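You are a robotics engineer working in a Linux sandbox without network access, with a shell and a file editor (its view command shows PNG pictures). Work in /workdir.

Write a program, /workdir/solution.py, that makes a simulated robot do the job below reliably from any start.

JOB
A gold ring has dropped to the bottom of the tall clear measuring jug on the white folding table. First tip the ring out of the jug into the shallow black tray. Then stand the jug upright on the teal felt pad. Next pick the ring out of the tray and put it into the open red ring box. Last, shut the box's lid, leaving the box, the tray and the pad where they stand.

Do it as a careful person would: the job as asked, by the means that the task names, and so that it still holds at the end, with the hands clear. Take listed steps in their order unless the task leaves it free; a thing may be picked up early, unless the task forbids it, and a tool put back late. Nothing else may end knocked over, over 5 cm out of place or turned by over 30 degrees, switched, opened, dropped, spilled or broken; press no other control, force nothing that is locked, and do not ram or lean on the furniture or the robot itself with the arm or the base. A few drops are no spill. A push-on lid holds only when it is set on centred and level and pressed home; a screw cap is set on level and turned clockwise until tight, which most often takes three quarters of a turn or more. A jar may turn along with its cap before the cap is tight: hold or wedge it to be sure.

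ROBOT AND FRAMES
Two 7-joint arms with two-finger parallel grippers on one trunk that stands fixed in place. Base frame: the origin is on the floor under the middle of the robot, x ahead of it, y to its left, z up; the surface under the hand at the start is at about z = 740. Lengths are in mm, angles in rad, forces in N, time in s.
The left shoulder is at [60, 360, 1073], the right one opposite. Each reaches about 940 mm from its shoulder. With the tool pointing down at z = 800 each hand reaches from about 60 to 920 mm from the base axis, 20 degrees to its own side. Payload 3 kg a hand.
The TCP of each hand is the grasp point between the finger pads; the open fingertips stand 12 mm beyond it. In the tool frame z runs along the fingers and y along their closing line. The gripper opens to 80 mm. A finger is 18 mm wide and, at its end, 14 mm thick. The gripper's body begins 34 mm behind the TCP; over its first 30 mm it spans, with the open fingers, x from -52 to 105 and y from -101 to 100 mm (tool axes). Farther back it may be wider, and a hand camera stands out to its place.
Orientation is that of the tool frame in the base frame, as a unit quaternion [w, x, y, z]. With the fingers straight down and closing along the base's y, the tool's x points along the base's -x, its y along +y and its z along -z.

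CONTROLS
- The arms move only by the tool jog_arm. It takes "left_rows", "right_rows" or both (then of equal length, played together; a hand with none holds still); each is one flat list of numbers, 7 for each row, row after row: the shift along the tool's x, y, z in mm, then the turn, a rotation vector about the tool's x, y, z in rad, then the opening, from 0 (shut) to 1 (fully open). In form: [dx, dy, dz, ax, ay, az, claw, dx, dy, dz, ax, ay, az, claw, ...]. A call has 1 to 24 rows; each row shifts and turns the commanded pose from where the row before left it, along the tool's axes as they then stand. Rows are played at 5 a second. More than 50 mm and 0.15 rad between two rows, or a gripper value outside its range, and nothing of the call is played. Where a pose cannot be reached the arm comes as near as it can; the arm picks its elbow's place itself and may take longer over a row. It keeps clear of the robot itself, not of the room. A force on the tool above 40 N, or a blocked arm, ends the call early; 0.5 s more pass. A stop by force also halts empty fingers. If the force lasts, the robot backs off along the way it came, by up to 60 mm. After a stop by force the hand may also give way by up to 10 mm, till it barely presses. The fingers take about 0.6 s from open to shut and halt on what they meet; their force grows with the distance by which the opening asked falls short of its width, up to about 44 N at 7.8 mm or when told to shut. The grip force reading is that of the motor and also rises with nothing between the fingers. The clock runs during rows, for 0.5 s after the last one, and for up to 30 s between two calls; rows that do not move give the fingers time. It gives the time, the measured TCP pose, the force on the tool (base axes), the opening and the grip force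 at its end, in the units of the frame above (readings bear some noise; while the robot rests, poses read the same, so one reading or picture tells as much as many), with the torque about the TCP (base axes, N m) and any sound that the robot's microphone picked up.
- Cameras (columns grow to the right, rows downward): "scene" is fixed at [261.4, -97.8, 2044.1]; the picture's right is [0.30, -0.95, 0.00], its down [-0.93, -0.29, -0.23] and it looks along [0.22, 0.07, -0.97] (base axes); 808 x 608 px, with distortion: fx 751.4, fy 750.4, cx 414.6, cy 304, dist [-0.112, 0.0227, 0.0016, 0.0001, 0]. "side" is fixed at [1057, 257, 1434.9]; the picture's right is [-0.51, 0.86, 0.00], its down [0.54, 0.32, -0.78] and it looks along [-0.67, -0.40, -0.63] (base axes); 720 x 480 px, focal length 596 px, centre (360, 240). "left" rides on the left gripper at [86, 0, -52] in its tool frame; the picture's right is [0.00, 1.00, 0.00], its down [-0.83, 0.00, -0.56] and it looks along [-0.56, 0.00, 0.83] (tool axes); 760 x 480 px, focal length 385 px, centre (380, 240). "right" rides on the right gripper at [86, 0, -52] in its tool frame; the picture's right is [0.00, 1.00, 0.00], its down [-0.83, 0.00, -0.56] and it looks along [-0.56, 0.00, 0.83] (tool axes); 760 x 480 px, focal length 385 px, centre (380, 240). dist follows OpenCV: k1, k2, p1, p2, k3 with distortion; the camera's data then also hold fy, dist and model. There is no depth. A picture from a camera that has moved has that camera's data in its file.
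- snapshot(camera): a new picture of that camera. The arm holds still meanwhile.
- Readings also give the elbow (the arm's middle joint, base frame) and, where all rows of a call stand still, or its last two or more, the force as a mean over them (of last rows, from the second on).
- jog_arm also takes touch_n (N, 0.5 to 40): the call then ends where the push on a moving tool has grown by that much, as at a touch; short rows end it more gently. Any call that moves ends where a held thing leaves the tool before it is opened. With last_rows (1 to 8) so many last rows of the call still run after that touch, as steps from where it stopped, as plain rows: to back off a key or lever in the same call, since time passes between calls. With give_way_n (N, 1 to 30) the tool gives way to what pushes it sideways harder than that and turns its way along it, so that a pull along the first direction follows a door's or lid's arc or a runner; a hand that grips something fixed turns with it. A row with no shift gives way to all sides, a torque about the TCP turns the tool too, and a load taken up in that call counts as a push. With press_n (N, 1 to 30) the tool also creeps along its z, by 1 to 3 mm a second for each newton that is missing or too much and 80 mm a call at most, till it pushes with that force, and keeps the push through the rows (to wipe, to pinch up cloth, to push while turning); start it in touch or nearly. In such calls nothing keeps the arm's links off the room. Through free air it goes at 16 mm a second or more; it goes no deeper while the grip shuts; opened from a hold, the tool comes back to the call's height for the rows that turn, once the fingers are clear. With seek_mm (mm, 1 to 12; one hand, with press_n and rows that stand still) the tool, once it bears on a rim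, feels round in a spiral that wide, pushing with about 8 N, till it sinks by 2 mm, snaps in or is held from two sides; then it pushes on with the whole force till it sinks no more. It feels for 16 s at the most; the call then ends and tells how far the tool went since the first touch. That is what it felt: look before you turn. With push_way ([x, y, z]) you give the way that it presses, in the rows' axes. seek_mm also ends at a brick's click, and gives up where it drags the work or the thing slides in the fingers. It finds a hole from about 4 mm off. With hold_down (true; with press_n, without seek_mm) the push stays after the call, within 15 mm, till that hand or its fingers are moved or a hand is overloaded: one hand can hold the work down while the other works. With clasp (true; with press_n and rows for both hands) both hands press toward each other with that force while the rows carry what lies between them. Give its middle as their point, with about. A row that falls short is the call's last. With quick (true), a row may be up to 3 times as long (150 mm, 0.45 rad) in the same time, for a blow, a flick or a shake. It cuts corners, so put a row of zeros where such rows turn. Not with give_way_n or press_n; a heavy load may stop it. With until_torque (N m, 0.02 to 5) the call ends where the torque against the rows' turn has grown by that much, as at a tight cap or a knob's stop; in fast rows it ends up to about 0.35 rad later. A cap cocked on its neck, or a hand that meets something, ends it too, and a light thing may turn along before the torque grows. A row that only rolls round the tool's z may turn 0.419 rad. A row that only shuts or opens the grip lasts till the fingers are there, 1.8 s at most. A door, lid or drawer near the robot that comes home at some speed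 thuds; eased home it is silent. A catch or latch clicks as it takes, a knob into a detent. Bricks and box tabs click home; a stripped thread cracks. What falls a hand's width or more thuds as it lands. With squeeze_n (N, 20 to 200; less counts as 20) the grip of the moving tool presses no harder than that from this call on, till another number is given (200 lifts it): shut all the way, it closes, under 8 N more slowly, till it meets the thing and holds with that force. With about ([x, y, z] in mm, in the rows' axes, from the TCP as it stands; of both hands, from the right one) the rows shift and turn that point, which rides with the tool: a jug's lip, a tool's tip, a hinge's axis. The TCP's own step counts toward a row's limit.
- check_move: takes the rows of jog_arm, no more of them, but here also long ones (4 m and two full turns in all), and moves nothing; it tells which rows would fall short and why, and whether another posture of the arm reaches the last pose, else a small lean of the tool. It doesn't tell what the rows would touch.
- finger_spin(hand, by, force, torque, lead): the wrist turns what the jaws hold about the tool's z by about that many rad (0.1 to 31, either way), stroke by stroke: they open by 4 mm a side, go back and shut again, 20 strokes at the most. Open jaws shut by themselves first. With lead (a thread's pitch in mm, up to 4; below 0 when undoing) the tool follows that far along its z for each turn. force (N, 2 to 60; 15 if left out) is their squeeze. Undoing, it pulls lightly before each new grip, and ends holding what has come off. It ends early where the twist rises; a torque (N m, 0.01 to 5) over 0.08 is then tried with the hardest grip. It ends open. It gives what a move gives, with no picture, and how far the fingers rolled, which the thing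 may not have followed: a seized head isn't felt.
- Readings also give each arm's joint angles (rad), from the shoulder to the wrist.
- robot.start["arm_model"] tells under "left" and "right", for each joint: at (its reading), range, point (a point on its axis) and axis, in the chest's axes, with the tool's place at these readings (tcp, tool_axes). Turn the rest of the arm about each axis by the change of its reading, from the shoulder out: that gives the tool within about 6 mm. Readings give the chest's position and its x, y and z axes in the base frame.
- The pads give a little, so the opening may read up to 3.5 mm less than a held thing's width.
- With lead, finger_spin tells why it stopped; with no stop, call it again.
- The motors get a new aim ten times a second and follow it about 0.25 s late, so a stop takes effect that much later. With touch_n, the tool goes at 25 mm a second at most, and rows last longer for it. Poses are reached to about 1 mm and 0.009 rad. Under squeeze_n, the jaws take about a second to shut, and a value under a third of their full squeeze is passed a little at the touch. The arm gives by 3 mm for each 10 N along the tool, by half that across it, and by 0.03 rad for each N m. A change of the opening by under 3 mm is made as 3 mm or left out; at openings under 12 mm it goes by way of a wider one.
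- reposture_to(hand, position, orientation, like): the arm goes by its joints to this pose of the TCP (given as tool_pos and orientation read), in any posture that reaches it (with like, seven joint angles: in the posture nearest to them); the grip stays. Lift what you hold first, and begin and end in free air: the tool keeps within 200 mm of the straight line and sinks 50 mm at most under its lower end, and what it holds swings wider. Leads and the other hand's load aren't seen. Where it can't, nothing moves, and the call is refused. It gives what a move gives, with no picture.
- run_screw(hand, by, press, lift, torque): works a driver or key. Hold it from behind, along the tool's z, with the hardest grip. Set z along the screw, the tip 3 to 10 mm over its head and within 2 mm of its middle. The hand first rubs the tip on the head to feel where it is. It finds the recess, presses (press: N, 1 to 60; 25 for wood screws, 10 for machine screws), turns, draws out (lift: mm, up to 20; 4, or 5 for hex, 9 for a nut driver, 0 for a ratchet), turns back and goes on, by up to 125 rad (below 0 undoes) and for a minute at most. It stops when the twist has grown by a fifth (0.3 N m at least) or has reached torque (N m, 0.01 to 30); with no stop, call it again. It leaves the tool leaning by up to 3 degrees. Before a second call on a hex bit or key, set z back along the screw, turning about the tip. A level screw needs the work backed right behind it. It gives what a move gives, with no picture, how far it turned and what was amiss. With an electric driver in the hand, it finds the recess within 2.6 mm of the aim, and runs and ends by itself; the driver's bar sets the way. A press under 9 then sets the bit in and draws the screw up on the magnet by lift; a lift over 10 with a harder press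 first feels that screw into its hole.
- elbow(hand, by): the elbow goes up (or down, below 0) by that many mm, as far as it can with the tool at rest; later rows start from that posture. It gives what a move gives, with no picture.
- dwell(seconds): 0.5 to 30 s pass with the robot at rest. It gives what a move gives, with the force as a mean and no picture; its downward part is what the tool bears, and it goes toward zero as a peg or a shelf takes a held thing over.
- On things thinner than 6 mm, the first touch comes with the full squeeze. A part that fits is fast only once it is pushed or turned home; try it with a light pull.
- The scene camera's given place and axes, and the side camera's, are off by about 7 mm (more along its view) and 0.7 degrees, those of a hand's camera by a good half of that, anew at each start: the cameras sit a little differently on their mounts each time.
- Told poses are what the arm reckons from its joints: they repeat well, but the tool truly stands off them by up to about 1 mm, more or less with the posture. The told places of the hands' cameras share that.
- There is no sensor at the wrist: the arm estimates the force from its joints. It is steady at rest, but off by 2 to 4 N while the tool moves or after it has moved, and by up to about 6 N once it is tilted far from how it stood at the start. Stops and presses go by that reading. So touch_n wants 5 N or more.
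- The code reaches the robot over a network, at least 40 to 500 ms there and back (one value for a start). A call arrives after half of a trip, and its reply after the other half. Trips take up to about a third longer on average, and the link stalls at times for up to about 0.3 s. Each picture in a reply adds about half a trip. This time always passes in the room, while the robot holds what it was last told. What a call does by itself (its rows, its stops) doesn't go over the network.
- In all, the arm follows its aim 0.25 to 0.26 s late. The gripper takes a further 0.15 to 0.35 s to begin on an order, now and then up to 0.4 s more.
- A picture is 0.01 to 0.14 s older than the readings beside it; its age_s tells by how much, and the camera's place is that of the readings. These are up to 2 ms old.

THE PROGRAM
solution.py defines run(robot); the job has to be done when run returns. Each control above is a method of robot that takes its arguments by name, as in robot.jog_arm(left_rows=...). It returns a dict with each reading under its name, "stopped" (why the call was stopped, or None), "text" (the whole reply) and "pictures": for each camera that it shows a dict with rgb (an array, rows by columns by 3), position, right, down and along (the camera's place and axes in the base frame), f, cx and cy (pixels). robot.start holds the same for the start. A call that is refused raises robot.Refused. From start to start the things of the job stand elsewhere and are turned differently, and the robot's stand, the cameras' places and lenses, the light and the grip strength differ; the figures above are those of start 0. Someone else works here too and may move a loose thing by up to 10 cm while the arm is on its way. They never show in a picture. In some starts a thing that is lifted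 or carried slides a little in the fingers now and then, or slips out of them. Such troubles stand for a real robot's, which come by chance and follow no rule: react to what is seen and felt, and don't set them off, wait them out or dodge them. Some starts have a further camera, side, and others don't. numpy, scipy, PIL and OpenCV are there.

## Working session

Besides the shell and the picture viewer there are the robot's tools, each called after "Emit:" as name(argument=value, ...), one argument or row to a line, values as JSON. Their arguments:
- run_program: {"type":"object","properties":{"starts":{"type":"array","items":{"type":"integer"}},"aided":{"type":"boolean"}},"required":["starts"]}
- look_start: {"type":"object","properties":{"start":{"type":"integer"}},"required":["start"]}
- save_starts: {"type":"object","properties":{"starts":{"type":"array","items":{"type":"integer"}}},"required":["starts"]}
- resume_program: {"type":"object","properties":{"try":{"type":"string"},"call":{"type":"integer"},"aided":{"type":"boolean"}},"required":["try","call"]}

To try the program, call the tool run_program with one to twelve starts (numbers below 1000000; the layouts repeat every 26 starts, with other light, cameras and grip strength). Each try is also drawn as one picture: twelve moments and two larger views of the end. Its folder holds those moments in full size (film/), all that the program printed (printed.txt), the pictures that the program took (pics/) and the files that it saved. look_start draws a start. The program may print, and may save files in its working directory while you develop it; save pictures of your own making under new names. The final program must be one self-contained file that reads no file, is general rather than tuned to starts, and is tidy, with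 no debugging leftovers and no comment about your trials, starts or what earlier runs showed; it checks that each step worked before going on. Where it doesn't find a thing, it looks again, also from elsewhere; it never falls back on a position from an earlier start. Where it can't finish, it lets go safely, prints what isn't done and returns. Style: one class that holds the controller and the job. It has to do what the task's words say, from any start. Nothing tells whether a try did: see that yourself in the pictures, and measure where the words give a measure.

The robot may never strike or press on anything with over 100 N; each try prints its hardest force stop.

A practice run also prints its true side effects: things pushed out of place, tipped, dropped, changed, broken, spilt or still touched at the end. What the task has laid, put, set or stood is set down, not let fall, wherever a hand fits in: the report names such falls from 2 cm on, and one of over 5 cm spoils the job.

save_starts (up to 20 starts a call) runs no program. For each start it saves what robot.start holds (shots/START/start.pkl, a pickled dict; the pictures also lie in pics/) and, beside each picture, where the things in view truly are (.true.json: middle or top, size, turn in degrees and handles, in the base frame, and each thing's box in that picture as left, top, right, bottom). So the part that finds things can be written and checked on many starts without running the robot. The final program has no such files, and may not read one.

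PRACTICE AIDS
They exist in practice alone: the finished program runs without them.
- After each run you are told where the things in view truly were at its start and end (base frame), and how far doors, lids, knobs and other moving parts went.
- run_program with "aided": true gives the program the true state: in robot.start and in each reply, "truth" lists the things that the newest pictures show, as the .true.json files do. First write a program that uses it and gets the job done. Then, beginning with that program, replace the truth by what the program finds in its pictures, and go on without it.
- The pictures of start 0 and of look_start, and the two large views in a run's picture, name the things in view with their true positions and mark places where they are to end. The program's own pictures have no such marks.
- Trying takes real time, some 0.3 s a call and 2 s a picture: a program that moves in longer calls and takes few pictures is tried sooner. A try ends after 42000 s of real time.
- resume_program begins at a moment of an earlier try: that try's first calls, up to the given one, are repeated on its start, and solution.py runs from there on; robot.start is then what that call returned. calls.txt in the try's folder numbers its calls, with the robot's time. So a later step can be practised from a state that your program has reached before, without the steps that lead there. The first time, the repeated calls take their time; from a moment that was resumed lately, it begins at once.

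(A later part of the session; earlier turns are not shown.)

View /workdir/runs/040_start150/film.png

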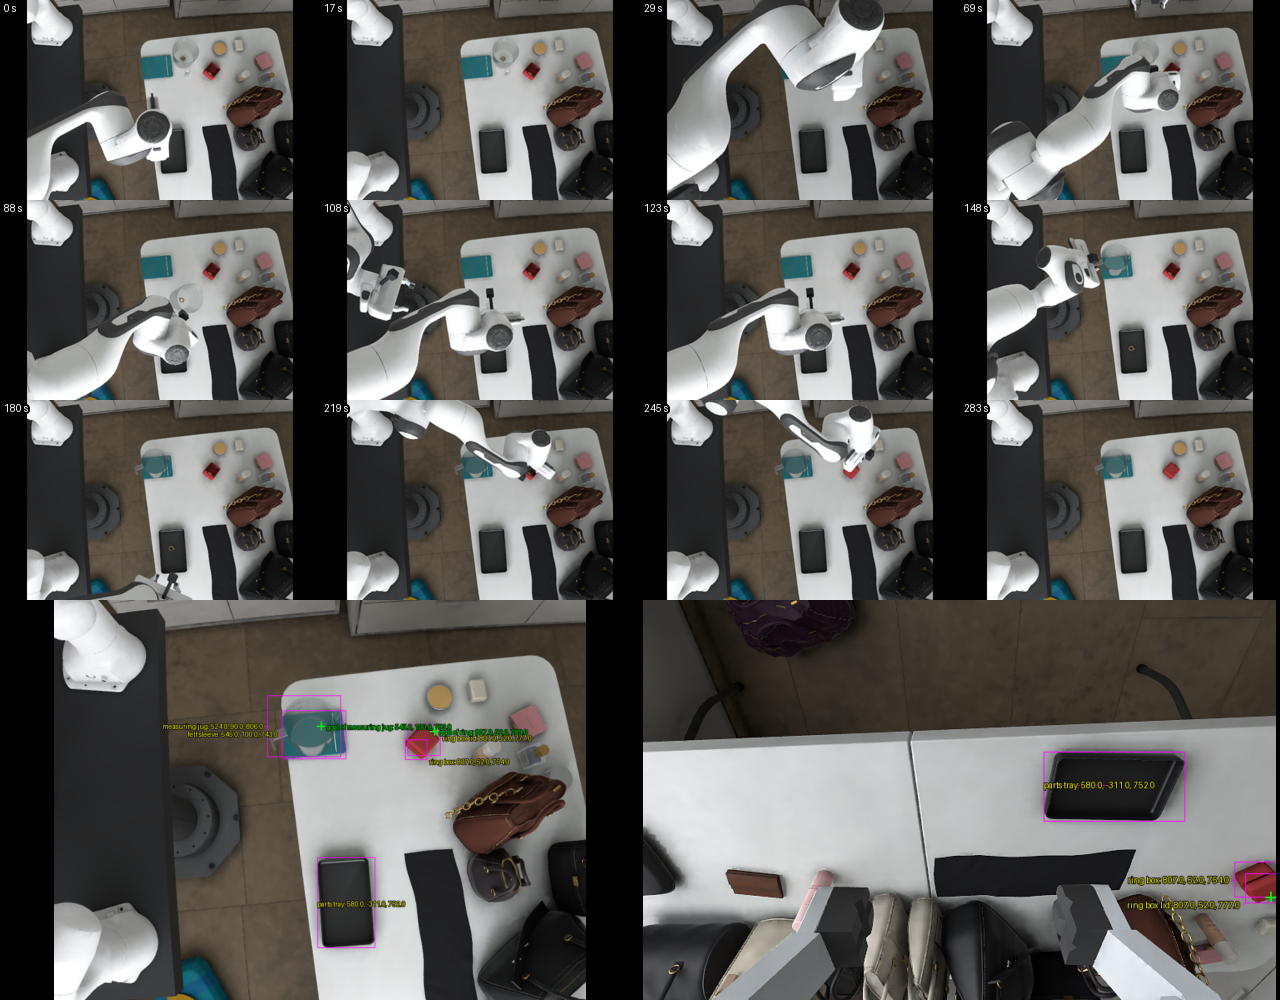

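Emit:
run_program(
  starts=[154,155,156,157,158,159,160,161,162,163,164,165],
  aided=false,
)

```text
start 154: the program ran to its end; ended at 259 s after 128 calls; force stops 0; side effects: none; picture: runs/041_start154/film.png
truly, at the start (base frame, mm): measuring jug middle [630.0, 115.0, 800.0], turned -90.0 degrees; parts tray middle [544.0, -111.0, 752.0], turned -60.0 degrees; felt sleeve middle [495.0, 100.0, 743.0], turned -90.0 degrees; ring middle [627.0, 130.0, 748.0], turned -90.0 degrees; ring box middle [712.0, -95.0, 754.0], turned 178.0 degrees; ring box lid middle [710.0, -140.0, 798.0], turned to 100.0 degrees (shut 0.0, open 100.0)
truly, at the end (base frame, mm): measuring jug middle [481.0, 98.0, 806.0], turned -180.0 degrees; parts tray middle [544.0, -111.0, 752.0], turned -60.0 degrees; felt sleeve middle [495.0, 100.0, 743.0], turned -90.0 degrees; ring middle [712.0, -90.0, 756.0], turned -159.0 degrees; ring box middle [707.0, -96.0, 754.0], turned 176.0 degrees; ring box lid middle [707.0, -96.0, 777.0], turned to -0.0 degrees (shut 0.0, open 100.0)
truly, parts that move: ring box lid turns from 0 (shut) to 100 (open) degrees: 100 at the start, -0 to 100 on the way, -0 at the end; powder compact lid turns from 0 (shut) to 115 (open) degrees: -0 at the start, -0 to -0 on the way, -0 at the end
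The job is done.

start 155: the program ran to its end; ended at 346 s after 128 calls; force stops 0; side effects: none; picture: runs/041_start155/film.png
truly, at the start (base frame, mm): measuring jug middle [630.0, 165.0, 800.0], turned -90.0 degrees; parts tray middle [533.0, -59.0, 752.0], turned 122.0 degrees; felt sleeve middle [498.0, 176.0, 743.0], turned -180.0 degrees; ring middle [627.0, 180.0, 748.0], turned -90.0 degrees; ring box middle [701.0, -122.0, 754.0], turned -73.0 degrees; ring box lid middle [744.0, -109.0, 798.0], turned to 100.0 degrees (shut 0.0, open 100.0); open wax tin middle [820.0, 215.0, 747.0], turned -90.0 degrees; foundation bottle cap middle [900.0, 55.0, 828.0], turned -90.0 degrees; polishing cloth middle [755.0, -363.0, 741.0], its own corners [[683.0, -163.0, 741.0], [700.0, -560.0, 742.0], [818.0, -561.0, 741.0], [801.0, -164.0, 741.0]], 100% lying open; foundation bottle middle [900.0, 55.0, 787.0], turned -90.0 degrees; round bag middle [880.0, -236.0, 829.0], turned -80.0 degrees; wax sponge middle [920.0, 225.0, 753.0]
truly, at the end (base frame, mm): measuring jug middle [481.0, 172.0, 806.0], turned -165.0 degrees; parts tray middle [533.0, -59.0, 752.0], turned 122.0 degrees; felt sleeve middle [498.0, 176.0, 743.0], turned -180.0 degrees; ring middle [708.0, -121.0, 756.0], turned -167.0 degrees; ring box middle [702.0, -122.0, 754.0], turned -74.0 degrees; ring box lid middle [702.0, -122.0, 777.0], turned to -0.0 degrees (shut 0.0, open 100.0)
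truly, parts that move: ring box lid turns from 0 (shut) to 100 (open) degrees: 100 at the start, -0 to 100 on the way, -0 at the end; powder compact lid turns from 0 (shut) to 115 (open) degrees: -0 at the start, -0 to -0 on the way, -0 at the end
The job is done.

start 156: the program ran to its end; ended at 287 s after 137 calls; force stops 0; side effects: none; picture: runs/041_start156/film.png
truly, at the start (base frame, mm): measuring jug middle [630.0, 115.0, 800.0], turned -90.0 degrees; parts tray middle [536.0, -158.0, 752.0], turned -162.0 degrees; felt sleeve middle [495.0, 100.0, 743.0], turned -90.0 degrees; ring middle [627.0, 130.0, 748.0], turned -90.0 degrees; ring box middle [727.0, -148.0, 754.0], turned -61.0 degrees; ring box lid middle [767.0, -126.0, 798.0], turned to 100.0 degrees (shut 0.0, open 100.0)
truly, at the end (base frame, mm): measuring jug middle [499.0, 88.0, 806.0], turned -60.0 degrees; parts tray middle [536.0, -158.0, 752.0], turned -162.0 degrees; felt sleeve middle [495.0, 100.0, 743.0], turned -90.0 degrees; ring middle [725.0, -152.0, 756.0], turned -32.0 degrees; ring box middle [727.0, -148.0, 754.0], turned -61.0 degrees; ring box lid middle [727.0, -148.0, 777.0], turned to -0.0 degrees (shut 0.0, open 100.0)
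truly, parts that move: ring box lid turns from 0 (shut) to 100 (open) degrees: 100 at the start, -0 to 100 on the way, -0 at the end; powder compact lid turns from 0 (shut) to 115 (open) degrees: -0 at the start, -0 to -0 on the way, -0 at the end
The job is done.

start 157: the program ran to its end; ended at 292 s after 126 calls; force stops 0; side effects: none; picture: runs/041_start157/film.png
truly, at the start (base frame, mm): measuring jug middle [680.0, 115.0, 800.0], turned -90.0 degrees; parts tray middle [583.0, -333.0, 752.0], turned -43.0 degrees; felt sleeve middle [545.0, 100.0, 743.0], turned -90.0 degrees; ring middle [677.0, 130.0, 748.0], turned -90.0 degrees; ring box middle [762.0, -54.0, 754.0], turned 156.0 degrees; ring box lid middle [744.0, -96.0, 798.0], turned to 100.0 degrees (shut 0.0, open 100.0); polishing cloth middle [805.0, -413.0, 741.0], its own corners [[733.0, -214.0, 741.0], [750.0, -610.0, 742.0], [868.0, -611.0, 741.0], [851.0, -214.0, 741.0]], 100% lying open; round bag middle [930.0, -286.0, 829.0], turned -80.0 degrees; suede bag middle [956.0, -141.0, 879.0], turned -150.0 degrees
truly, at the end (base frame, mm): measuring jug middle [532.0, 102.0, 806.0], turned 165.0 degrees; parts tray middle [583.0, -333.0, 752.0], turned -43.0 degrees; felt sleeve middle [545.0, 100.0, 743.0], turned -90.0 degrees; ring middle [765.0, -49.0, 755.0], turned -22.0 degrees; ring box middle [760.0, -54.0, 754.0], turned 153.0 degrees; ring box lid middle [761.0, -54.0, 777.0], turned to -0.0 degrees (shut 0.0, open 100.0)
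truly, parts that move: ring box lid turns from 0 (shut) to 100 (open) degrees: 100 at the start, -0 to 100 on the way, -0 at the end; powder compact lid turns from 0 (shut) to 115 (open) degrees: -0 at the start, -0 to -0 on the way, -0 at the end
The job is done.

start 158: the program ran to its end; ended at 276 s after 132 calls; force stops 0; side effects: none; picture: runs/041_start158/film.png
truly, at the start (base frame, mm): measuring jug middle [630.0, 115.0, 800.0], turned -90.0 degrees; parts tray middle [500.0, -227.0, 752.0], turned 98.0 degrees; felt sleeve middle [495.0, 100.0, 743.0], turned -90.0 degrees; ring middle [627.0, 130.0, 748.0], turned -90.0 degrees; ring box middle [711.0, -111.0, 754.0], turned 15.0 degrees; ring box lid middle [699.0, -67.0, 798.0], turned to 100.0 degrees (shut 0.0, open 100.0); open wax tin middle [820.0, 165.0, 747.0], turned -90.0 degrees; polishing cloth middle [755.0, -413.0, 741.0], its own corners [[683.0, -213.0, 741.0], [700.0, -610.0, 742.0], [819.0, -611.0, 741.0], [801.0, -214.0, 741.0]], 100% lying open
truly, at the end (base frame, mm): measuring jug middle [481.0, 99.0, 806.0], turned 180.0 degrees; parts tray middle [500.0, -227.0, 752.0], turned 98.0 degrees; felt sleeve middle [495.0, 100.0, 743.0], turned -90.0 degrees; ring middle [714.0, -114.0, 755.0], turned -126.0 degrees; ring box middle [710.0, -110.0, 754.0], turned 16.0 degrees; ring box lid middle [710.0, -110.0, 777.0], turned to -0.0 degrees (shut 0.0, open 100.0)
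truly, parts that move: ring box lid turns from 0 (shut) to 100 (open) degrees: 100 at the start, -0 to 100 on the way, -0 at the end; powder compact lid turns from 0 (shut) to 115 (open) degrees: -0 at the start, -0 to -0 on the way, -0 at the end
The job is done.

start 159: the program ran to its end; ended at 279 s after 123 calls; force stops 0; side effects: none; picture: runs/041_start159/film.png
truly, at the start (base frame, mm): measuring jug middle [580.0, 165.0, 800.0], turned -90.0 degrees; parts tray middle [544.0, -183.0, 752.0], turned 83.0 degrees; felt sleeve middle [445.0, 150.0, 743.0], turned -90.0 degrees; ring middle [577.0, 180.0, 748.0], turned -90.0 degrees; ring box middle [624.0, 16.0, 754.0], turned -73.0 degrees; ring box lid middle [667.0, 29.0, 798.0], turned to 100.0 degrees (shut 0.0, open 100.0); round bag middle [830.0, -236.0, 829.0], turned -80.0 degrees; polishing cloth middle [705.0, -363.0, 741.0], its own corners [[633.0, -163.0, 741.0], [650.0, -560.0, 742.0], [768.0, -561.0, 741.0], [751.0, -164.0, 741.0]], 100% lying open; suede bag middle [856.0, -91.0, 879.0], turned -150.0 degrees; dome bag middle [895.0, -439.0, 908.0], turned -148.0 degrees; foundation bottle cap middle [850.0, 55.0, 828.0], turned -90.0 degrees; foundation bottle middle [850.0, 55.0, 787.0], turned -90.0 degrees
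truly, at the end (base frame, mm): measuring jug middle [443.0, 135.0, 806.0], turned -105.0 degrees; parts tray middle [544.0, -183.0, 752.0], turned 83.0 degrees; felt sleeve middle [445.0, 150.0, 743.0], turned -90.0 degrees; ring middle [620.0, 10.0, 755.0], turned 136.0 degrees; ring box middle [625.0, 14.0, 754.0], turned -74.0 degrees; ring box lid middle [625.0, 14.0, 777.0], turned to -0.0 degrees (shut 0.0, open 100.0)
truly, parts that move: ring box lid turns from 0 (shut) to 100 (open) degrees: 100 at the start, -0 to 100 on the way, -0 at the end; powder compact lid turns from 0 (shut) to 115 (open) degrees: -0 at the start, -0 to -0 on the way, -0 at the end
The job is done.

start 160: the program ran to its end; ended at 292 s after 129 calls; force stops 0; side effects: none; picture: runs/041_start160/film.png
truly, at the start (base frame, mm): measuring jug middle [630.0, 65.0, 800.0], turned -90.0 degrees; parts tray middle [561.0, -260.0, 752.0], turned 109.0 degrees; felt sleeve middle [484.0, 107.0, 743.0], turned 165.0 degrees; ring middle [627.0, 80.0, 748.0], turned -90.0 degrees; ring box middle [787.0, -35.0, 754.0], turned -90.0 degrees; ring box lid middle [832.0, -35.0, 798.0], turned to 100.0 degrees (shut 0.0, open 100.0)
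truly, at the end (base frame, mm): measuring jug middle [480.0, 94.0, 806.0], turned -105.0 degrees; parts tray middle [561.0, -260.0, 752.0], turned 109.0 degrees; felt sleeve middle [484.0, 107.0, 743.0], turned 165.0 degrees; ring middle [783.0, -34.0, 755.0], turned 59.0 degrees; ring box middle [785.0, -35.0, 754.0], turned -90.0 degrees; ring box lid middle [785.0, -35.0, 777.0], turned to -0.0 degrees (shut 0.0, open 100.0)
truly, parts that move: ring box lid turns from 0 (shut) to 100 (open) degrees: 100 at the start, -0 to 100 on the way, -0 at the end; powder compact lid turns from 0 (shut) to 115 (open) degrees: -0 at the start, -0 to -0 on the way, -0 at the end; tall chest second right drawer slides from 0 (shut) to 281 (open) mm: 0 at the start, 0 to 0 on the way, 0 at the end
The job is done.

start 161: the program ran to its end; ended at 296 s after 126 calls; force stops 0; side effects: none; picture: runs/041_start161/film.png
truly, at the start (base frame, mm): measuring jug middle [580.0, 65.0, 800.0], turned -90.0 degrees; parts tray middle [466.0, -252.0, 752.0], turned 72.0 degrees; felt sleeve middle [445.0, 50.0, 743.0], turned -90.0 degrees; ring middle [577.0, 80.0, 748.0], turned -90.0 degrees; ring box middle [664.0, -216.0, 754.0], turned -73.0 degrees; ring box lid middle [707.0, -203.0, 798.0], turned to 100.0 degrees (shut 0.0, open 100.0); polishing cloth middle [705.0, -463.0, 741.0], its own corners [[633.0, -263.0, 741.0], [650.0, -660.0, 742.0], [768.0, -661.0, 741.0], [751.0, -264.0, 741.0]], 100% lying open; round bag middle [830.0, -336.0, 829.0], turned -80.0 degrees; suede bag middle [856.0, -191.0, 879.0], turned -150.0 degrees
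truly, at the end (base frame, mm): measuring jug middle [456.0, 47.0, 806.0], turned -15.0 degrees; parts tray middle [466.0, -252.0, 752.0], turned 72.0 degrees; felt sleeve middle [445.0, 50.0, 743.0], turned -90.0 degrees; ring middle [661.0, -216.0, 756.0], turned -106.0 degrees; ring box middle [666.0, -216.0, 754.0], turned -74.0 degrees; ring box lid middle [666.0, -216.0, 777.0], turned to -0.0 degrees (shut 0.0, open 100.0)
truly, parts that move: ring box lid turns from 0 (shut) to 100 (open) degrees: 100 at the start, -0 to 100 on the way, -0 at the end; powder compact lid turns from 0 (shut) to 115 (open) degrees: -0 at the start, -0 to -0 on the way, -0 at the end
The job is done.

start 162: the program ran to its end; ended at 305 s after 127 calls; force stops 0; side effects: none; picture: runs/041_start162/film.png
truly, at the start (base frame, mm): measuring jug middle [630.0, 165.0, 800.0], turned -90.0 degrees; parts tray middle [624.0, -36.0, 752.0], turned 172.0 degrees; felt sleeve middle [495.0, 150.0, 743.0], turned -90.0 degrees; ring middle [627.0, 180.0, 748.0], turned -90.0 degrees; ring box middle [811.0, 109.0, 754.0], turned -169.0 degrees; ring box lid middle [819.0, 65.0, 798.0], turned to 100.0 degrees (shut 0.0, open 100.0); suede bag middle [906.0, -91.0, 879.0], turned -150.0 degrees; round bag middle [880.0, -235.0, 829.0], turned -80.0 degrees; polishing cloth middle [755.0, -363.0, 741.0], its own corners [[683.0, -163.0, 741.0], [700.0, -560.0, 742.0], [819.0, -561.0, 741.0], [801.0, -164.0, 741.0]], 100% lying open
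truly, at the end (base frame, mm): measuring jug middle [493.0, 140.0, 806.0], turned -75.0 degrees; parts tray middle [624.0, -36.0, 752.0], turned 172.0 degrees; felt sleeve middle [495.0, 150.0, 743.0], turned -90.0 degrees; ring middle [811.0, 110.0, 756.0], turned -21.0 degrees; ring box middle [812.0, 111.0, 754.0], turned -169.0 degrees; ring box lid middle [812.0, 111.0, 777.0], turned to -0.0 degrees (shut 0.0, open 100.0)
truly, parts that move: ring box lid turns from 0 (shut) to 100 (open) degrees: 100 at the start, -0 to 100 on the way, -0 at the end; powder compact lid turns from 0 (shut) to 115 (open) degrees: -0 at the start, -0 to -0 on the way, -0 at the end
The job is done.

start 163: the program ran to its end; ended at 384 s after 182 calls; force stops 0; side effects: none; picture: runs/041_start163/film.png
truly, at the start (base frame, mm): measuring jug middle [630.0, 115.0, 800.0], turned -90.0 degrees; parts tray middle [566.0, -161.0, 752.0], turned 86.0 degrees; felt sleeve middle [480.0, 78.0, 743.0], turned 170.0 degrees; ring middle [627.0, 130.0, 748.0], turned -90.0 degrees; ring box middle [714.0, -64.0, 754.0], turned -134.0 degrees; ring box lid middle [746.0, -96.0, 798.0], turned to 100.0 degrees (shut 0.0, open 100.0); round bag middle [880.0, -286.0, 829.0], turned -80.0 degrees; suede bag middle [906.0, -141.0, 879.0], turned -150.0 degrees; polishing cloth middle [755.0, -413.0, 741.0], its own corners [[683.0, -213.0, 741.0], [700.0, -610.0, 742.0], [818.0, -611.0, 741.0], [801.0, -214.0, 741.0]], 100% lying open
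truly, at the end (base frame, mm): measuring jug middle [490.0, 72.0, 806.0], turned -30.0 degrees; parts tray middle [566.0, -161.0, 752.0], turned 86.0 degrees; felt sleeve middle [480.0, 78.0, 743.0], turned 170.0 degrees; ring middle [714.0, -64.0, 755.0], turned -133.0 degrees; ring box middle [712.0, -65.0, 754.0], turned -134.0 degrees; ring box lid middle [712.0, -65.0, 777.0], turned to -0.0 degrees (shut 0.0, open 100.0)
truly, parts that move: ring box lid turns from 0 (shut) to 100 (open) degrees: 100 at the start, -0 to 100 on the way, -0 at the end; powder compact lid turns from 0 (shut) to 115 (open) degrees: -0 at the start, -0 to -0 on the way, -0 at the end
The job is done.

start 164: the program ran to its end; ended at 292 s after 135 calls; force stops 0; side effects: none; picture: runs/041_start164/film.png
truly, at the start (base frame, mm): measuring jug middle [630.0, 115.0, 800.0], turned -90.0 degrees; parts tray middle [546.0, -197.0, 752.0], turned 168.0 degrees; felt sleeve middle [495.0, 100.0, 743.0], turned -90.0 degrees; ring middle [627.0, 130.0, 748.0], turned -90.0 degrees; ring box middle [823.0, 42.0, 754.0], turned -118.0 degrees; ring box lid middle [863.0, 21.0, 798.0], turned to 100.0 degrees (shut 0.0, open 100.0); suede bag middle [906.0, -141.0, 879.0], turned -150.0 degrees; round bag middle [880.0, -285.0, 829.0], turned -80.0 degrees; foundation bottle cap middle [900.0, 5.0, 828.0], turned -90.0 degrees; open wax tin middle [820.0, 165.0, 747.0], turned -90.0 degrees
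truly, at the end (base frame, mm): measuring jug middle [495.0, 82.0, 806.0], turned -89.0 degrees; parts tray middle [546.0, -197.0, 752.0], turned 168.0 degrees; felt sleeve middle [495.0, 100.0, 743.0], turned -90.0 degrees; ring middle [822.0, 44.0, 756.0], turned -147.0 degrees; ring box middle [823.0, 41.0, 754.0], turned -118.0 degrees; ring box lid middle [823.0, 41.0, 777.0], turned to -0.0 degrees (shut 0.0, open 100.0)
truly, parts that move: ring box lid turns from 0 (shut) to 100 (open) degrees: 100 at the start, -0 to 100 on the way, -0 at the end; powder compact lid turns from 0 (shut) to 115 (open) degrees: -0 at the start, -0 to -0 on the way, -0 at the end; tall chest top right drawer slides from 0 (shut) to 281 (open) mm: 0 at the start, 0 to 0 on the way, 0 at the end; tall chest second right drawer slides from 0 (shut) to 281 (open) mm: 0 at the start, 0 to 0 on the way, 0 at the end
The job is done.

start 165: the program ran to its end; ended at 329 s after 146 calls; force stops 0; side effects: none; picture: runs/041_start165/film.png
truly, at the start (base frame, mm): measuring jug middle [630.0, 65.0, 800.0], turned -90.0 degrees; parts tray middle [511.0, -247.0, 752.0], turned -118.0 degrees; felt sleeve middle [495.0, 50.0, 743.0], turned -90.0 degrees; ring middle [627.0, 80.0, 748.0], turned -90.0 degrees; ring box middle [692.0, -114.0, 754.0], turned 67.0 degrees; ring box lid middle [650.0, -97.0, 798.0], turned to 100.0 degrees (shut 0.0, open 100.0); polishing cloth middle [755.0, -463.0, 741.0], its own corners [[683.0, -263.0, 741.0], [700.0, -660.0, 742.0], [818.0, -661.0, 741.0], [801.0, -264.0, 741.0]], 100% lying open
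truly, at the end (base frame, mm): measuring jug middle [494.0, 66.0, 806.0], turned 105.0 degrees; parts tray middle [511.0, -247.0, 752.0], turned -118.0 degrees; felt sleeve middle [495.0, 50.0, 743.0], turned -90.0 degrees; ring middle [695.0, -115.0, 755.0], turned 159.0 degrees; ring box middle [691.0, -114.0, 754.0], turned 67.0 degrees; ring box lid middle [691.0, -114.0, 777.0], turned to -0.0 degrees (shut 0.0, open 100.0)
truly, parts that move: ring box lid turns from 0 (shut) to 100 (open) degrees: 100 at the start, -0 to 100 on the way, -0 at the end; powder compact lid turns from 0 (shut) to 115 (open) degrees: -0 at the start, -0 to -0 on the way, -0 at the end
The job is done.
```

```bash
cd /workdir && python3 slips.py 041; for s in 041_start163 041_start165 041_start156 041_start164 040_start142; do echo == $s; cat runs/$s/printed.txt | head; done; cat slips.py; cut -c1-170 runs/041_start163/calls.txt | sed -n 55,150p
```

```text
041_start154 127 calls 25 pics; slips at [] | The job is done.
041_start155 128 calls 25 pics; slips at [] | The job is done.
041_start156 137 calls 26 pics; slips at [] | The job is done.
041_start157 126 calls 25 pics; slips at [] | The job is done.
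041_start158 132 calls 26 pics; slips at [] | The job is done.
041_start159 123 calls 25 pics; slips at [] | The job is done.
041_start160 129 calls 25 pics; slips at [] | The job is done.
041_start161 126 calls 25 pics; slips at [] | The job is done.
041_start162 127 calls 25 pics; slips at [] | The job is done.
041_start163 182 calls 38 pics; slips at [('90', '190.6')] | The job is done.
041_start164 135 calls 27 pics; slips at [] | The job is done.
041_start165 146 calls 31 pics; slips at [] | The job is done.
== 041_start163
The job is done.
== 041_start165
The job is done.
== 041_start156
The job is done.
== 041_start164
The job is done.
== 040_start142
The job is done.
"""slips in real-file runs: a dwell that isn't followed by a snapshot"""
import sys,glob
for pre in sys.argv[1:]:
    for d in sorted(glob.glob(f'runs/{pre}_start*')):
        c=[l.split() for l in open(d+'/calls.txt') if l.strip()]
        sl=[(a[0],a[1]) for a,b in zip(c,c[1:]) if a[3]=='dwell' and b[3]!='snapshot']
        print(d[5:],len(c),'calls',sum(a[3]=='snapshot' for a in c),'pics; slips at',sl,'|',open(d+'/printed.txt').read().strip().replace('\n','|')[-100:])
55 114.4 s dwell
56 114.5 s snapshot
57 117.7 s jog_arm
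58 121.8 s reposture_to
59 122.4 s check_move
60 127.8 s jog_arm
61 128.7 s jog_arm
62 129.8 s dwell
63 129.9 s snapshot
64 133.1 s reposture_to
65 134.2 s dwell
66 134.2 s snapshot
67 137.6 s reposture_to
68 138.8 s jog_arm
69 141.0 s jog_arm
70 142.1 s jog_arm
71 143.3 s jog_arm
72 144.7 s jog_arm
73 146.6 s reposture_to
74 147.7 s dwell
75 147.8 s snapshot
76 151.0 s reposture_to
77 152.1 s dwell
78 152.1 s snapshot
79 163.0 s jog_arm
80 166.6 s reposture_to
81 170.1 s reposture_to
82 171.2 s dwell
83 171.2 s snapshot
84 172.5 s jog_arm
85 174.5 s jog_arm
86 176.5 s jog_arm
87 178.0 s jog_arm
88 185.9 s check_move
89 188.5 s jog_arm
90 190.6 s dwell
91 192.9 s jog_arm
92 196.1 s reposture_to
93 197.2 s dwell
94 197.3 s snapshot
95 201.8 s reposture_to
96 205.8 s reposture_to
97 206.8 s dwell
98 206.9 s snapshot
99 209.9 s reposture_to
100 211.0 s dwell
101 211.1 s snapshot
102 213.4 s reposture_to
103 214.5 s dwell
104 214.5 s snapshot
105 219.2 s reposture_to
106 223.1 s reposture_to
107 224.2 s dwell
108 224.3 s snapshot
109 228.8 s reposture_to
110 232.6 s reposture_to
111 233.7 s dwell
112 233.7 s snapshot
113 237.4 s reposture_to
114 238.5 s dwell
115 238.6 s snapshot
116 244.6 s reposture_to
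117 245.6 s dwell
118 245.7 s snapshot
119 250.1 s reposture_to
120 253.7 s reposture_to
121 254.8 s dwell
122 254.9 s snapshot
123 257.6 s reposture_to
124 258.7 s dwell
125 258.8 s snapshot
126 261.1 s reposture_to
127 262.2 s dwell
128 262.2 s snapshot
129 266.4 s reposture_to
130 267.4 s dwell
131 267.5 s snapshot
132 278.0 s jog_arm
133 281.6 s reposture_to
134 285.9 s reposture_to
135 288.6 s jog_arm
136 289.7 s dwell
137 289.8 s snapshot
138 291.1 s jog_arm
139 293.1 s jog_arm
140 295.1 s jog_arm
141 296.4 s jog_arm
142 306.5 s check_move
143 309.1 s jog_arm
144 310.2 s dwell
145 310.3 s snapshot
146 311.7 s jog_arm
147 313.3 s jog_arm
148 314.8 s jog_arm
149 316.4 s jog_arm
150 319.1 s reposture_to
```

View /workdir/runs/041_start163/film.png

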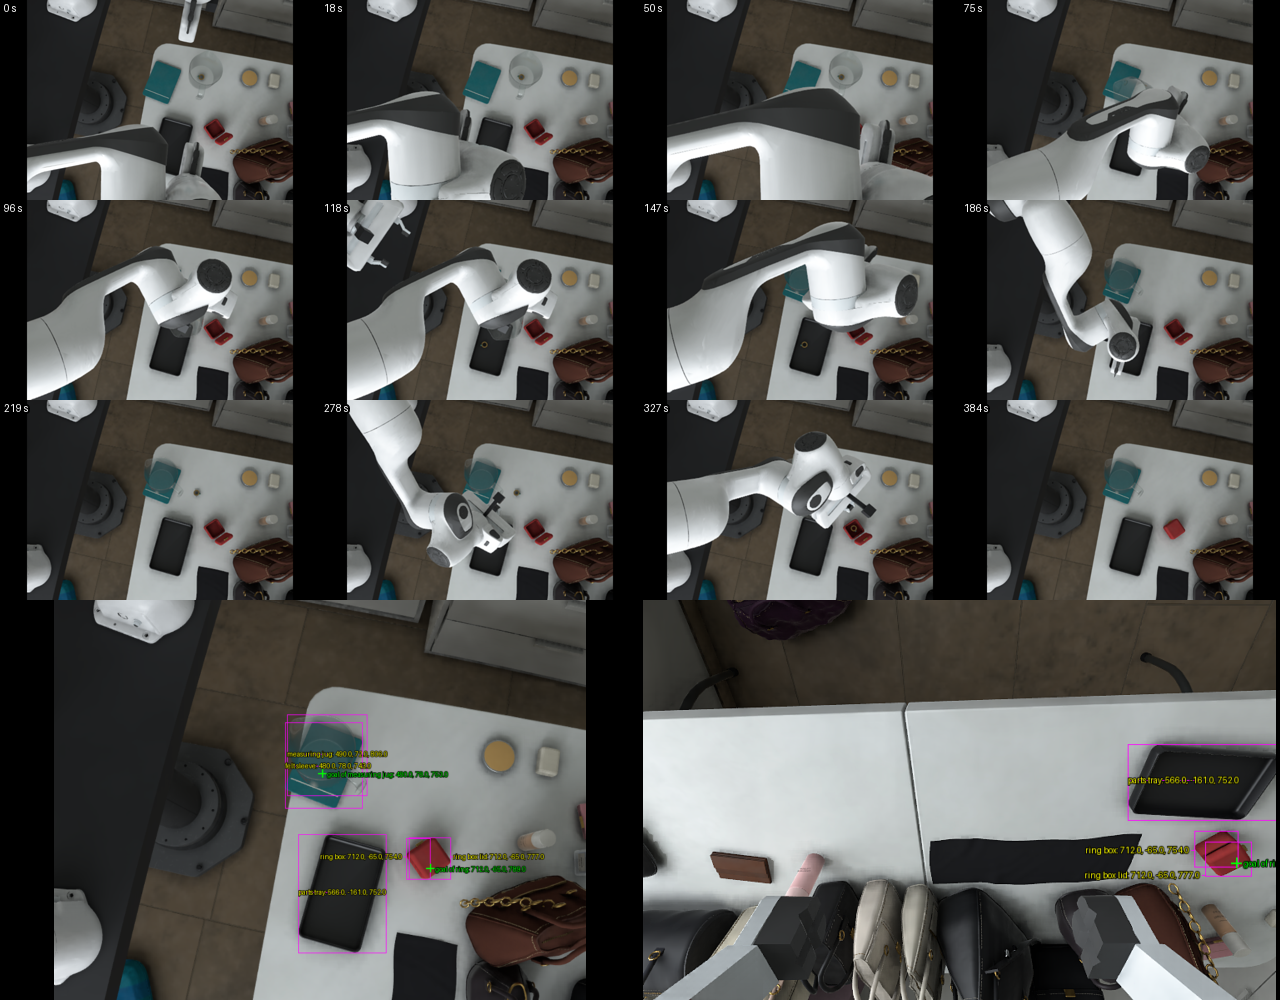

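```bash
cd /workdir && python3 - <<'E'
import difflib
def seq(d): return [l.split()[3] for l in open(f'runs/{d}/calls.txt') if l.strip()]
ab={'jog_arm':'j','reposture_to':'r','dwell':'d','snapshot':'S','check_move':'c'}
for d in ['041_start157','041_start165','041_start156','041_start164','041_start158','040_start142','040_start143','040_start145']:
    print(d,''.join(ab[x] for x in seq(d)).replace('dS','S '))
E
ls runs/041_start165/pics | grep png | tr '\n' ' '; echo; ls runs/040_start142/pics | grep png | tr '\n' ' '; echo; ls runs/041_start156/pics | grep png | tr '\n' ' '; echo;  ls runs/041_start164/pics | grep png | tr '\n' ' '
```

```text
041_start157 jrjrS rS rS rrS rS rS rS rS rS jrrS rjjcjjjS rjS jrjjjrjS jrcjS rS rjjjjjrS rS jrS jjjjcjS jjjjrS jrS jjjjrS jrS jjjjjjrS rS r
041_start165 jrrS rS rS rrS rS rS rS rS rS rS rS rS rS rS rS jrrS rjjcjjS rjS jrjjjrjS jrcjS rjS jrjjjjjrS rS jrS jjjjcjS jjjjjrS jrS jjjjrS jrS jjjjjjjrS rS r
041_start156 jrjrS rS rS rrS rS rS rS rS rS jrrS rjjcjjS rjS jrjjjrjS jrcjjS rS rjjjjjrS rS jrjjjjrS jrS jjjjcjS jjjjrS jjrjS jjjjrS jrS jjjjjjrS rS r
041_start164 jrjrS rS rS rrS rS rS rS rS rS jrrS rjjcjjS rS rjjjrS rcjjS rS rjjjjjrrS rS jrS jjjjcjS jjjjrS jrjS jjjjrS jrS jjjjrS jrS jjjjjjrS rS r
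041_start158 jrjrS rS rS rrS rS rS rS rS rS jrrS rjjcjjjS cjS rjS jrjjjrjS jrcjS rS rjjjjjjrS rS jrS jjjjcjS jjjjjrS jrS jjjjrS jrS jjjjjjrS rS r
040_start142 jrjrS rS rS rrS rS rS rS rS rS jrrS rjjcjjS rjS jrjjjrjS jrcjjS rS rjjjjjrS rS jrrS jjjjcjS jjjjrS jrrjS jjjjrS jrrS jjjjrS jrrjS jjjjjjrS rS r
040_start143 jrjrS rS rS rrS rS rS rS rS rS jrrS rjjcjjS rjS jrjjjrjS jrcjS cjS rS rjjjjjrS rS jrS jjjjcjS jjjjrS jrrS jjjjrS jrS jjjjjjrS rS r
040_start145 jrjrS rS rS rrS rS rS rS rS rS jrrS rjjcjjS rjS jrjjjrjS jrcjjS cjS rS rjjjjjrS rS jrrS jjjjcjS jjjjrS jrS jjjjrS jrS jjjjjjrS rS r
000_left.png 000_right.png 000_scene.png 000_side.png 006_left.png 009_left.png 013_left.png 018_right.png 022_right.png 025_right.png 029_right.png 032_right.png 036_right.png 040_right.png 044_right.png 048_right.png 052_right.png 056_right.png 059_right.png 067_left.png 078_right.png 083_left.png 095_left.png 102_right.png 107_left.png 119_right.png 122_right.png 127_right.png 136_right.png 145_right.png 150_right.png 158_right.png 162_right.png 173_right.png 177_right.png 
000_left.png 000_right.png 000_scene.png 000_side.png 007_left.png 010_left.png 014_left.png 019_right.png 022_right.png 026_right.png 029_right.png 033_right.png 036_right.png 043_left.png 055_right.png 060_left.png 073_left.png 082_right.png 085_left.png 096_right.png 099_right.png 105_left.png 115_left.png 123_left.png 130_right.png 138_right.png 144_left.png 152_left.png 159_right.png 169_right.png 172_right.png 
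000_left.png 000_right.png 000_scene.png 000_side.png 007_left.png 010_left.png 014_left.png 019_right.png 023_right.png 026_right.png 030_right.png 033_right.png 037_right.png 044_left.png 055_right.png 061_left.png 073_left.png 082_right.png 085_left.png 096_right.png 099_right.png 110_right.png 115_right.png 125_right.png 133_right.png 140_right.png 148_right.png 153_right.png 163_right.png 166_right.png 
000_left.png 000_right.png 000_scene.png 000_side.png 007_left.png 011_left.png 014_left.png 019_right.png 023_right.png 026_right.png 030_right.png 034_right.png 037_right.png 044_left.png 056_right.png 060_left.png 069_left.png 077_right.png 080_left.png 093_left.png 096_left.png 101_left.png 111_left.png 119_left.png 125_left.png 133_left.png 138_left.png 146_left.png 151_left.png 161_left.png 164_left.png 
```

View /workdir/runs/041_start165/film.png

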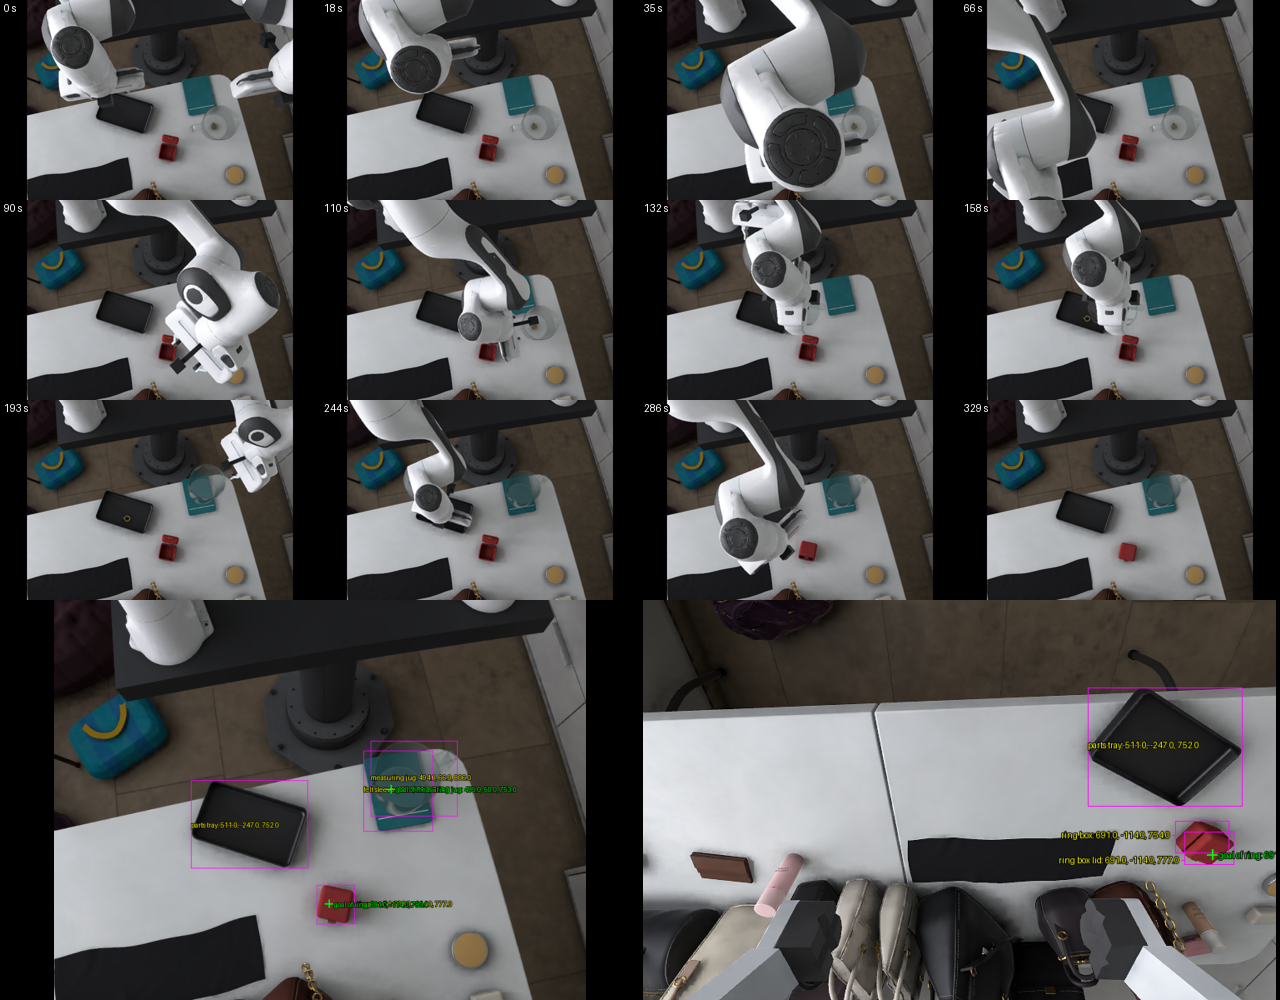

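```bash
cd /workdir && for d in 041_start158 040_start143 040_start145; do echo $d; ls runs/$d/pics | grep png | tr '\n' ' '; echo; done
python3 - <<'E'
import glob,os
from PIL import Image, ImageDraw
rows=[]
for d,idx in (('041_start158',(10,11,14)),('040_start143',(10,13,14)),('040_start145',(10,13,14))):
    p=[f for f in sorted(glob.glob(f'runs/{d}/pics/*.png')) if not os.path.basename(f).startswith('000')]
    rows.append([(d,p[i]) for i in idx])
W,H=506,320
im=Image.new('RGB',(3*W,3*H))
for r,row in enumerate(rows):
    for c,(d,f) in enumerate(row):
        t=Image.open(f).convert('RGB').resize((W,H)); ImageDraw.Draw(t).text((4,4),d+' '+os.path.basename(f),fill=(255,0,0)); im.paste(t,(c*W,r*H))
im.save('slide_check.png')
E
```

```text
041_start158
000_left.png 000_right.png 000_scene.png 000_side.png 007_left.png 010_left.png 014_left.png 019_right.png 022_right.png 026_right.png 029_right.png 033_right.png 036_right.png 043_left.png 056_right.png 061_right.png 066_left.png 079_left.png 087_right.png 090_left.png 102_right.png 106_right.png 111_right.png 121_right.png 130_right.png 135_right.png 143_right.png 148_right.png 158_right.png 161_right.png 
040_start143
000_left.png 000_right.png 000_scene.png 000_side.png 007_left.png 011_left.png 014_left.png 019_right.png 023_right.png 027_right.png 030_right.png 034_right.png 038_right.png 045_left.png 057_right.png 062_left.png 075_left.png 082_right.png 087_right.png 091_left.png 101_right.png 105_right.png 110_right.png 119_right.png 127_right.png 133_left.png 141_left.png 146_left.png 156_left.png 159_left.png 
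040_start145
000_left.png 000_right.png 000_scene.png 000_side.png 007_left.png 011_left.png 014_left.png 019_right.png 023_right.png 026_right.png 030_right.png 033_right.png 037_right.png 044_left.png 056_right.png 061_left.png 073_left.png 082_right.png 086_right.png 090_left.png 100_right.png 104_right.png 110_left.png 120_left.png 128_left.png 133_left.png 141_left.png 145_left.png 155_left.png 159_left.png 
```

View /workdir/slide_check.png

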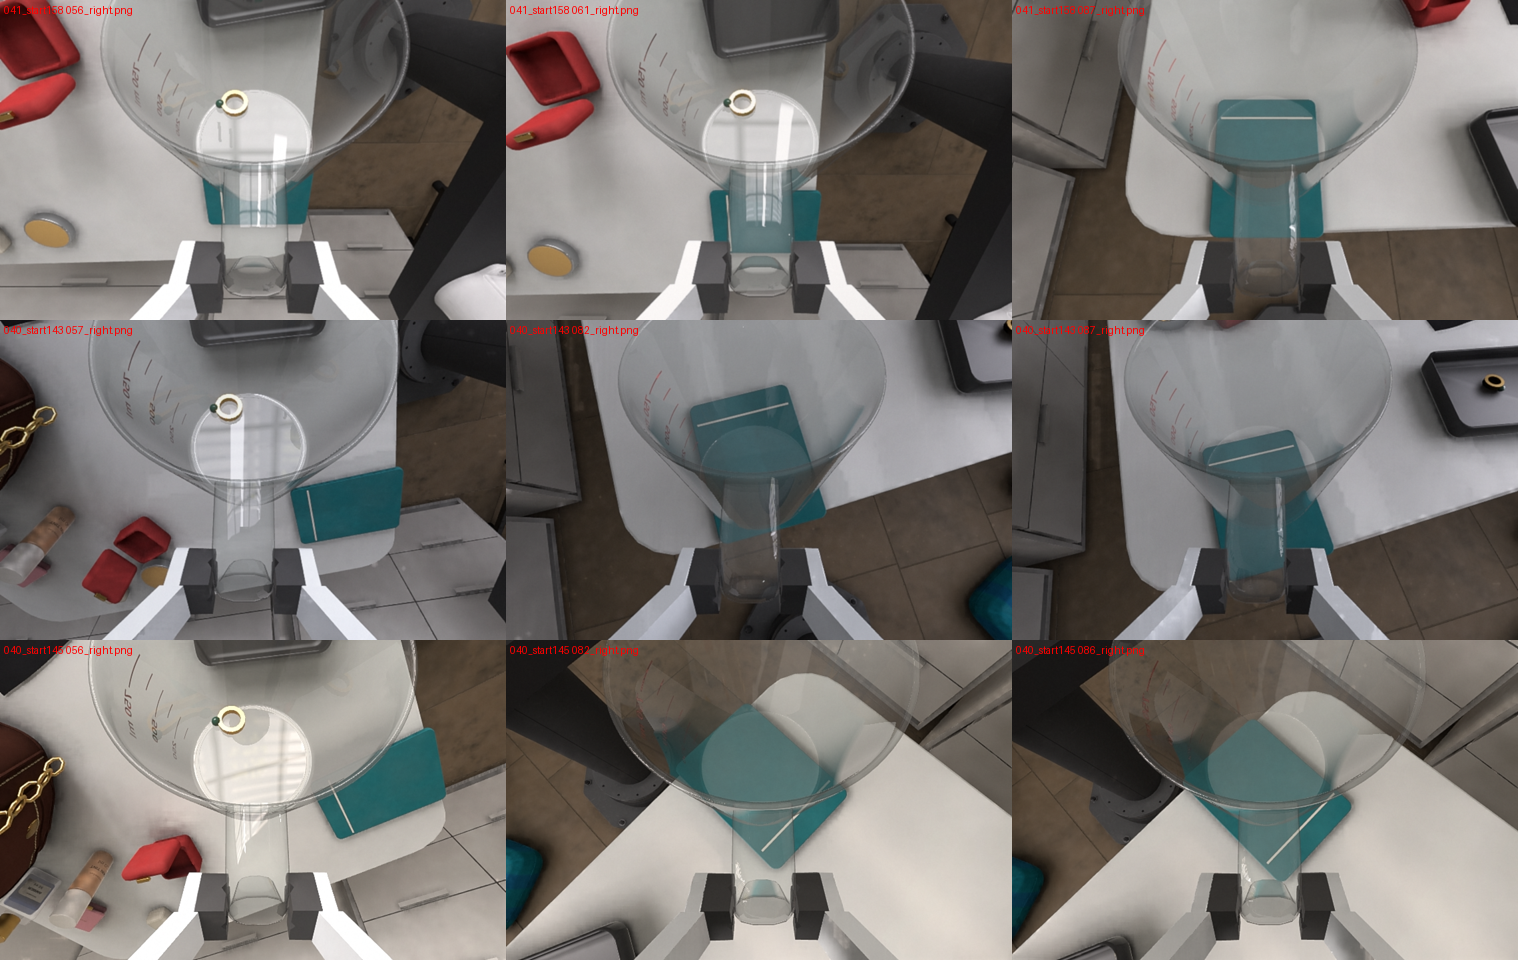

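```bash
cd /workdir && cmp solution.py runs/041_start165/solution.py && cmp solution.py runs/040_start142/solution.py && echo "same file in all 24 tries"; grep -nE "open\(|pickle|truth|imwrite|np\.(load|save)" solution.py; python3 -m py_compile solution.py && echo compiles
```

```text
same file in all 24 tries
compiles
```

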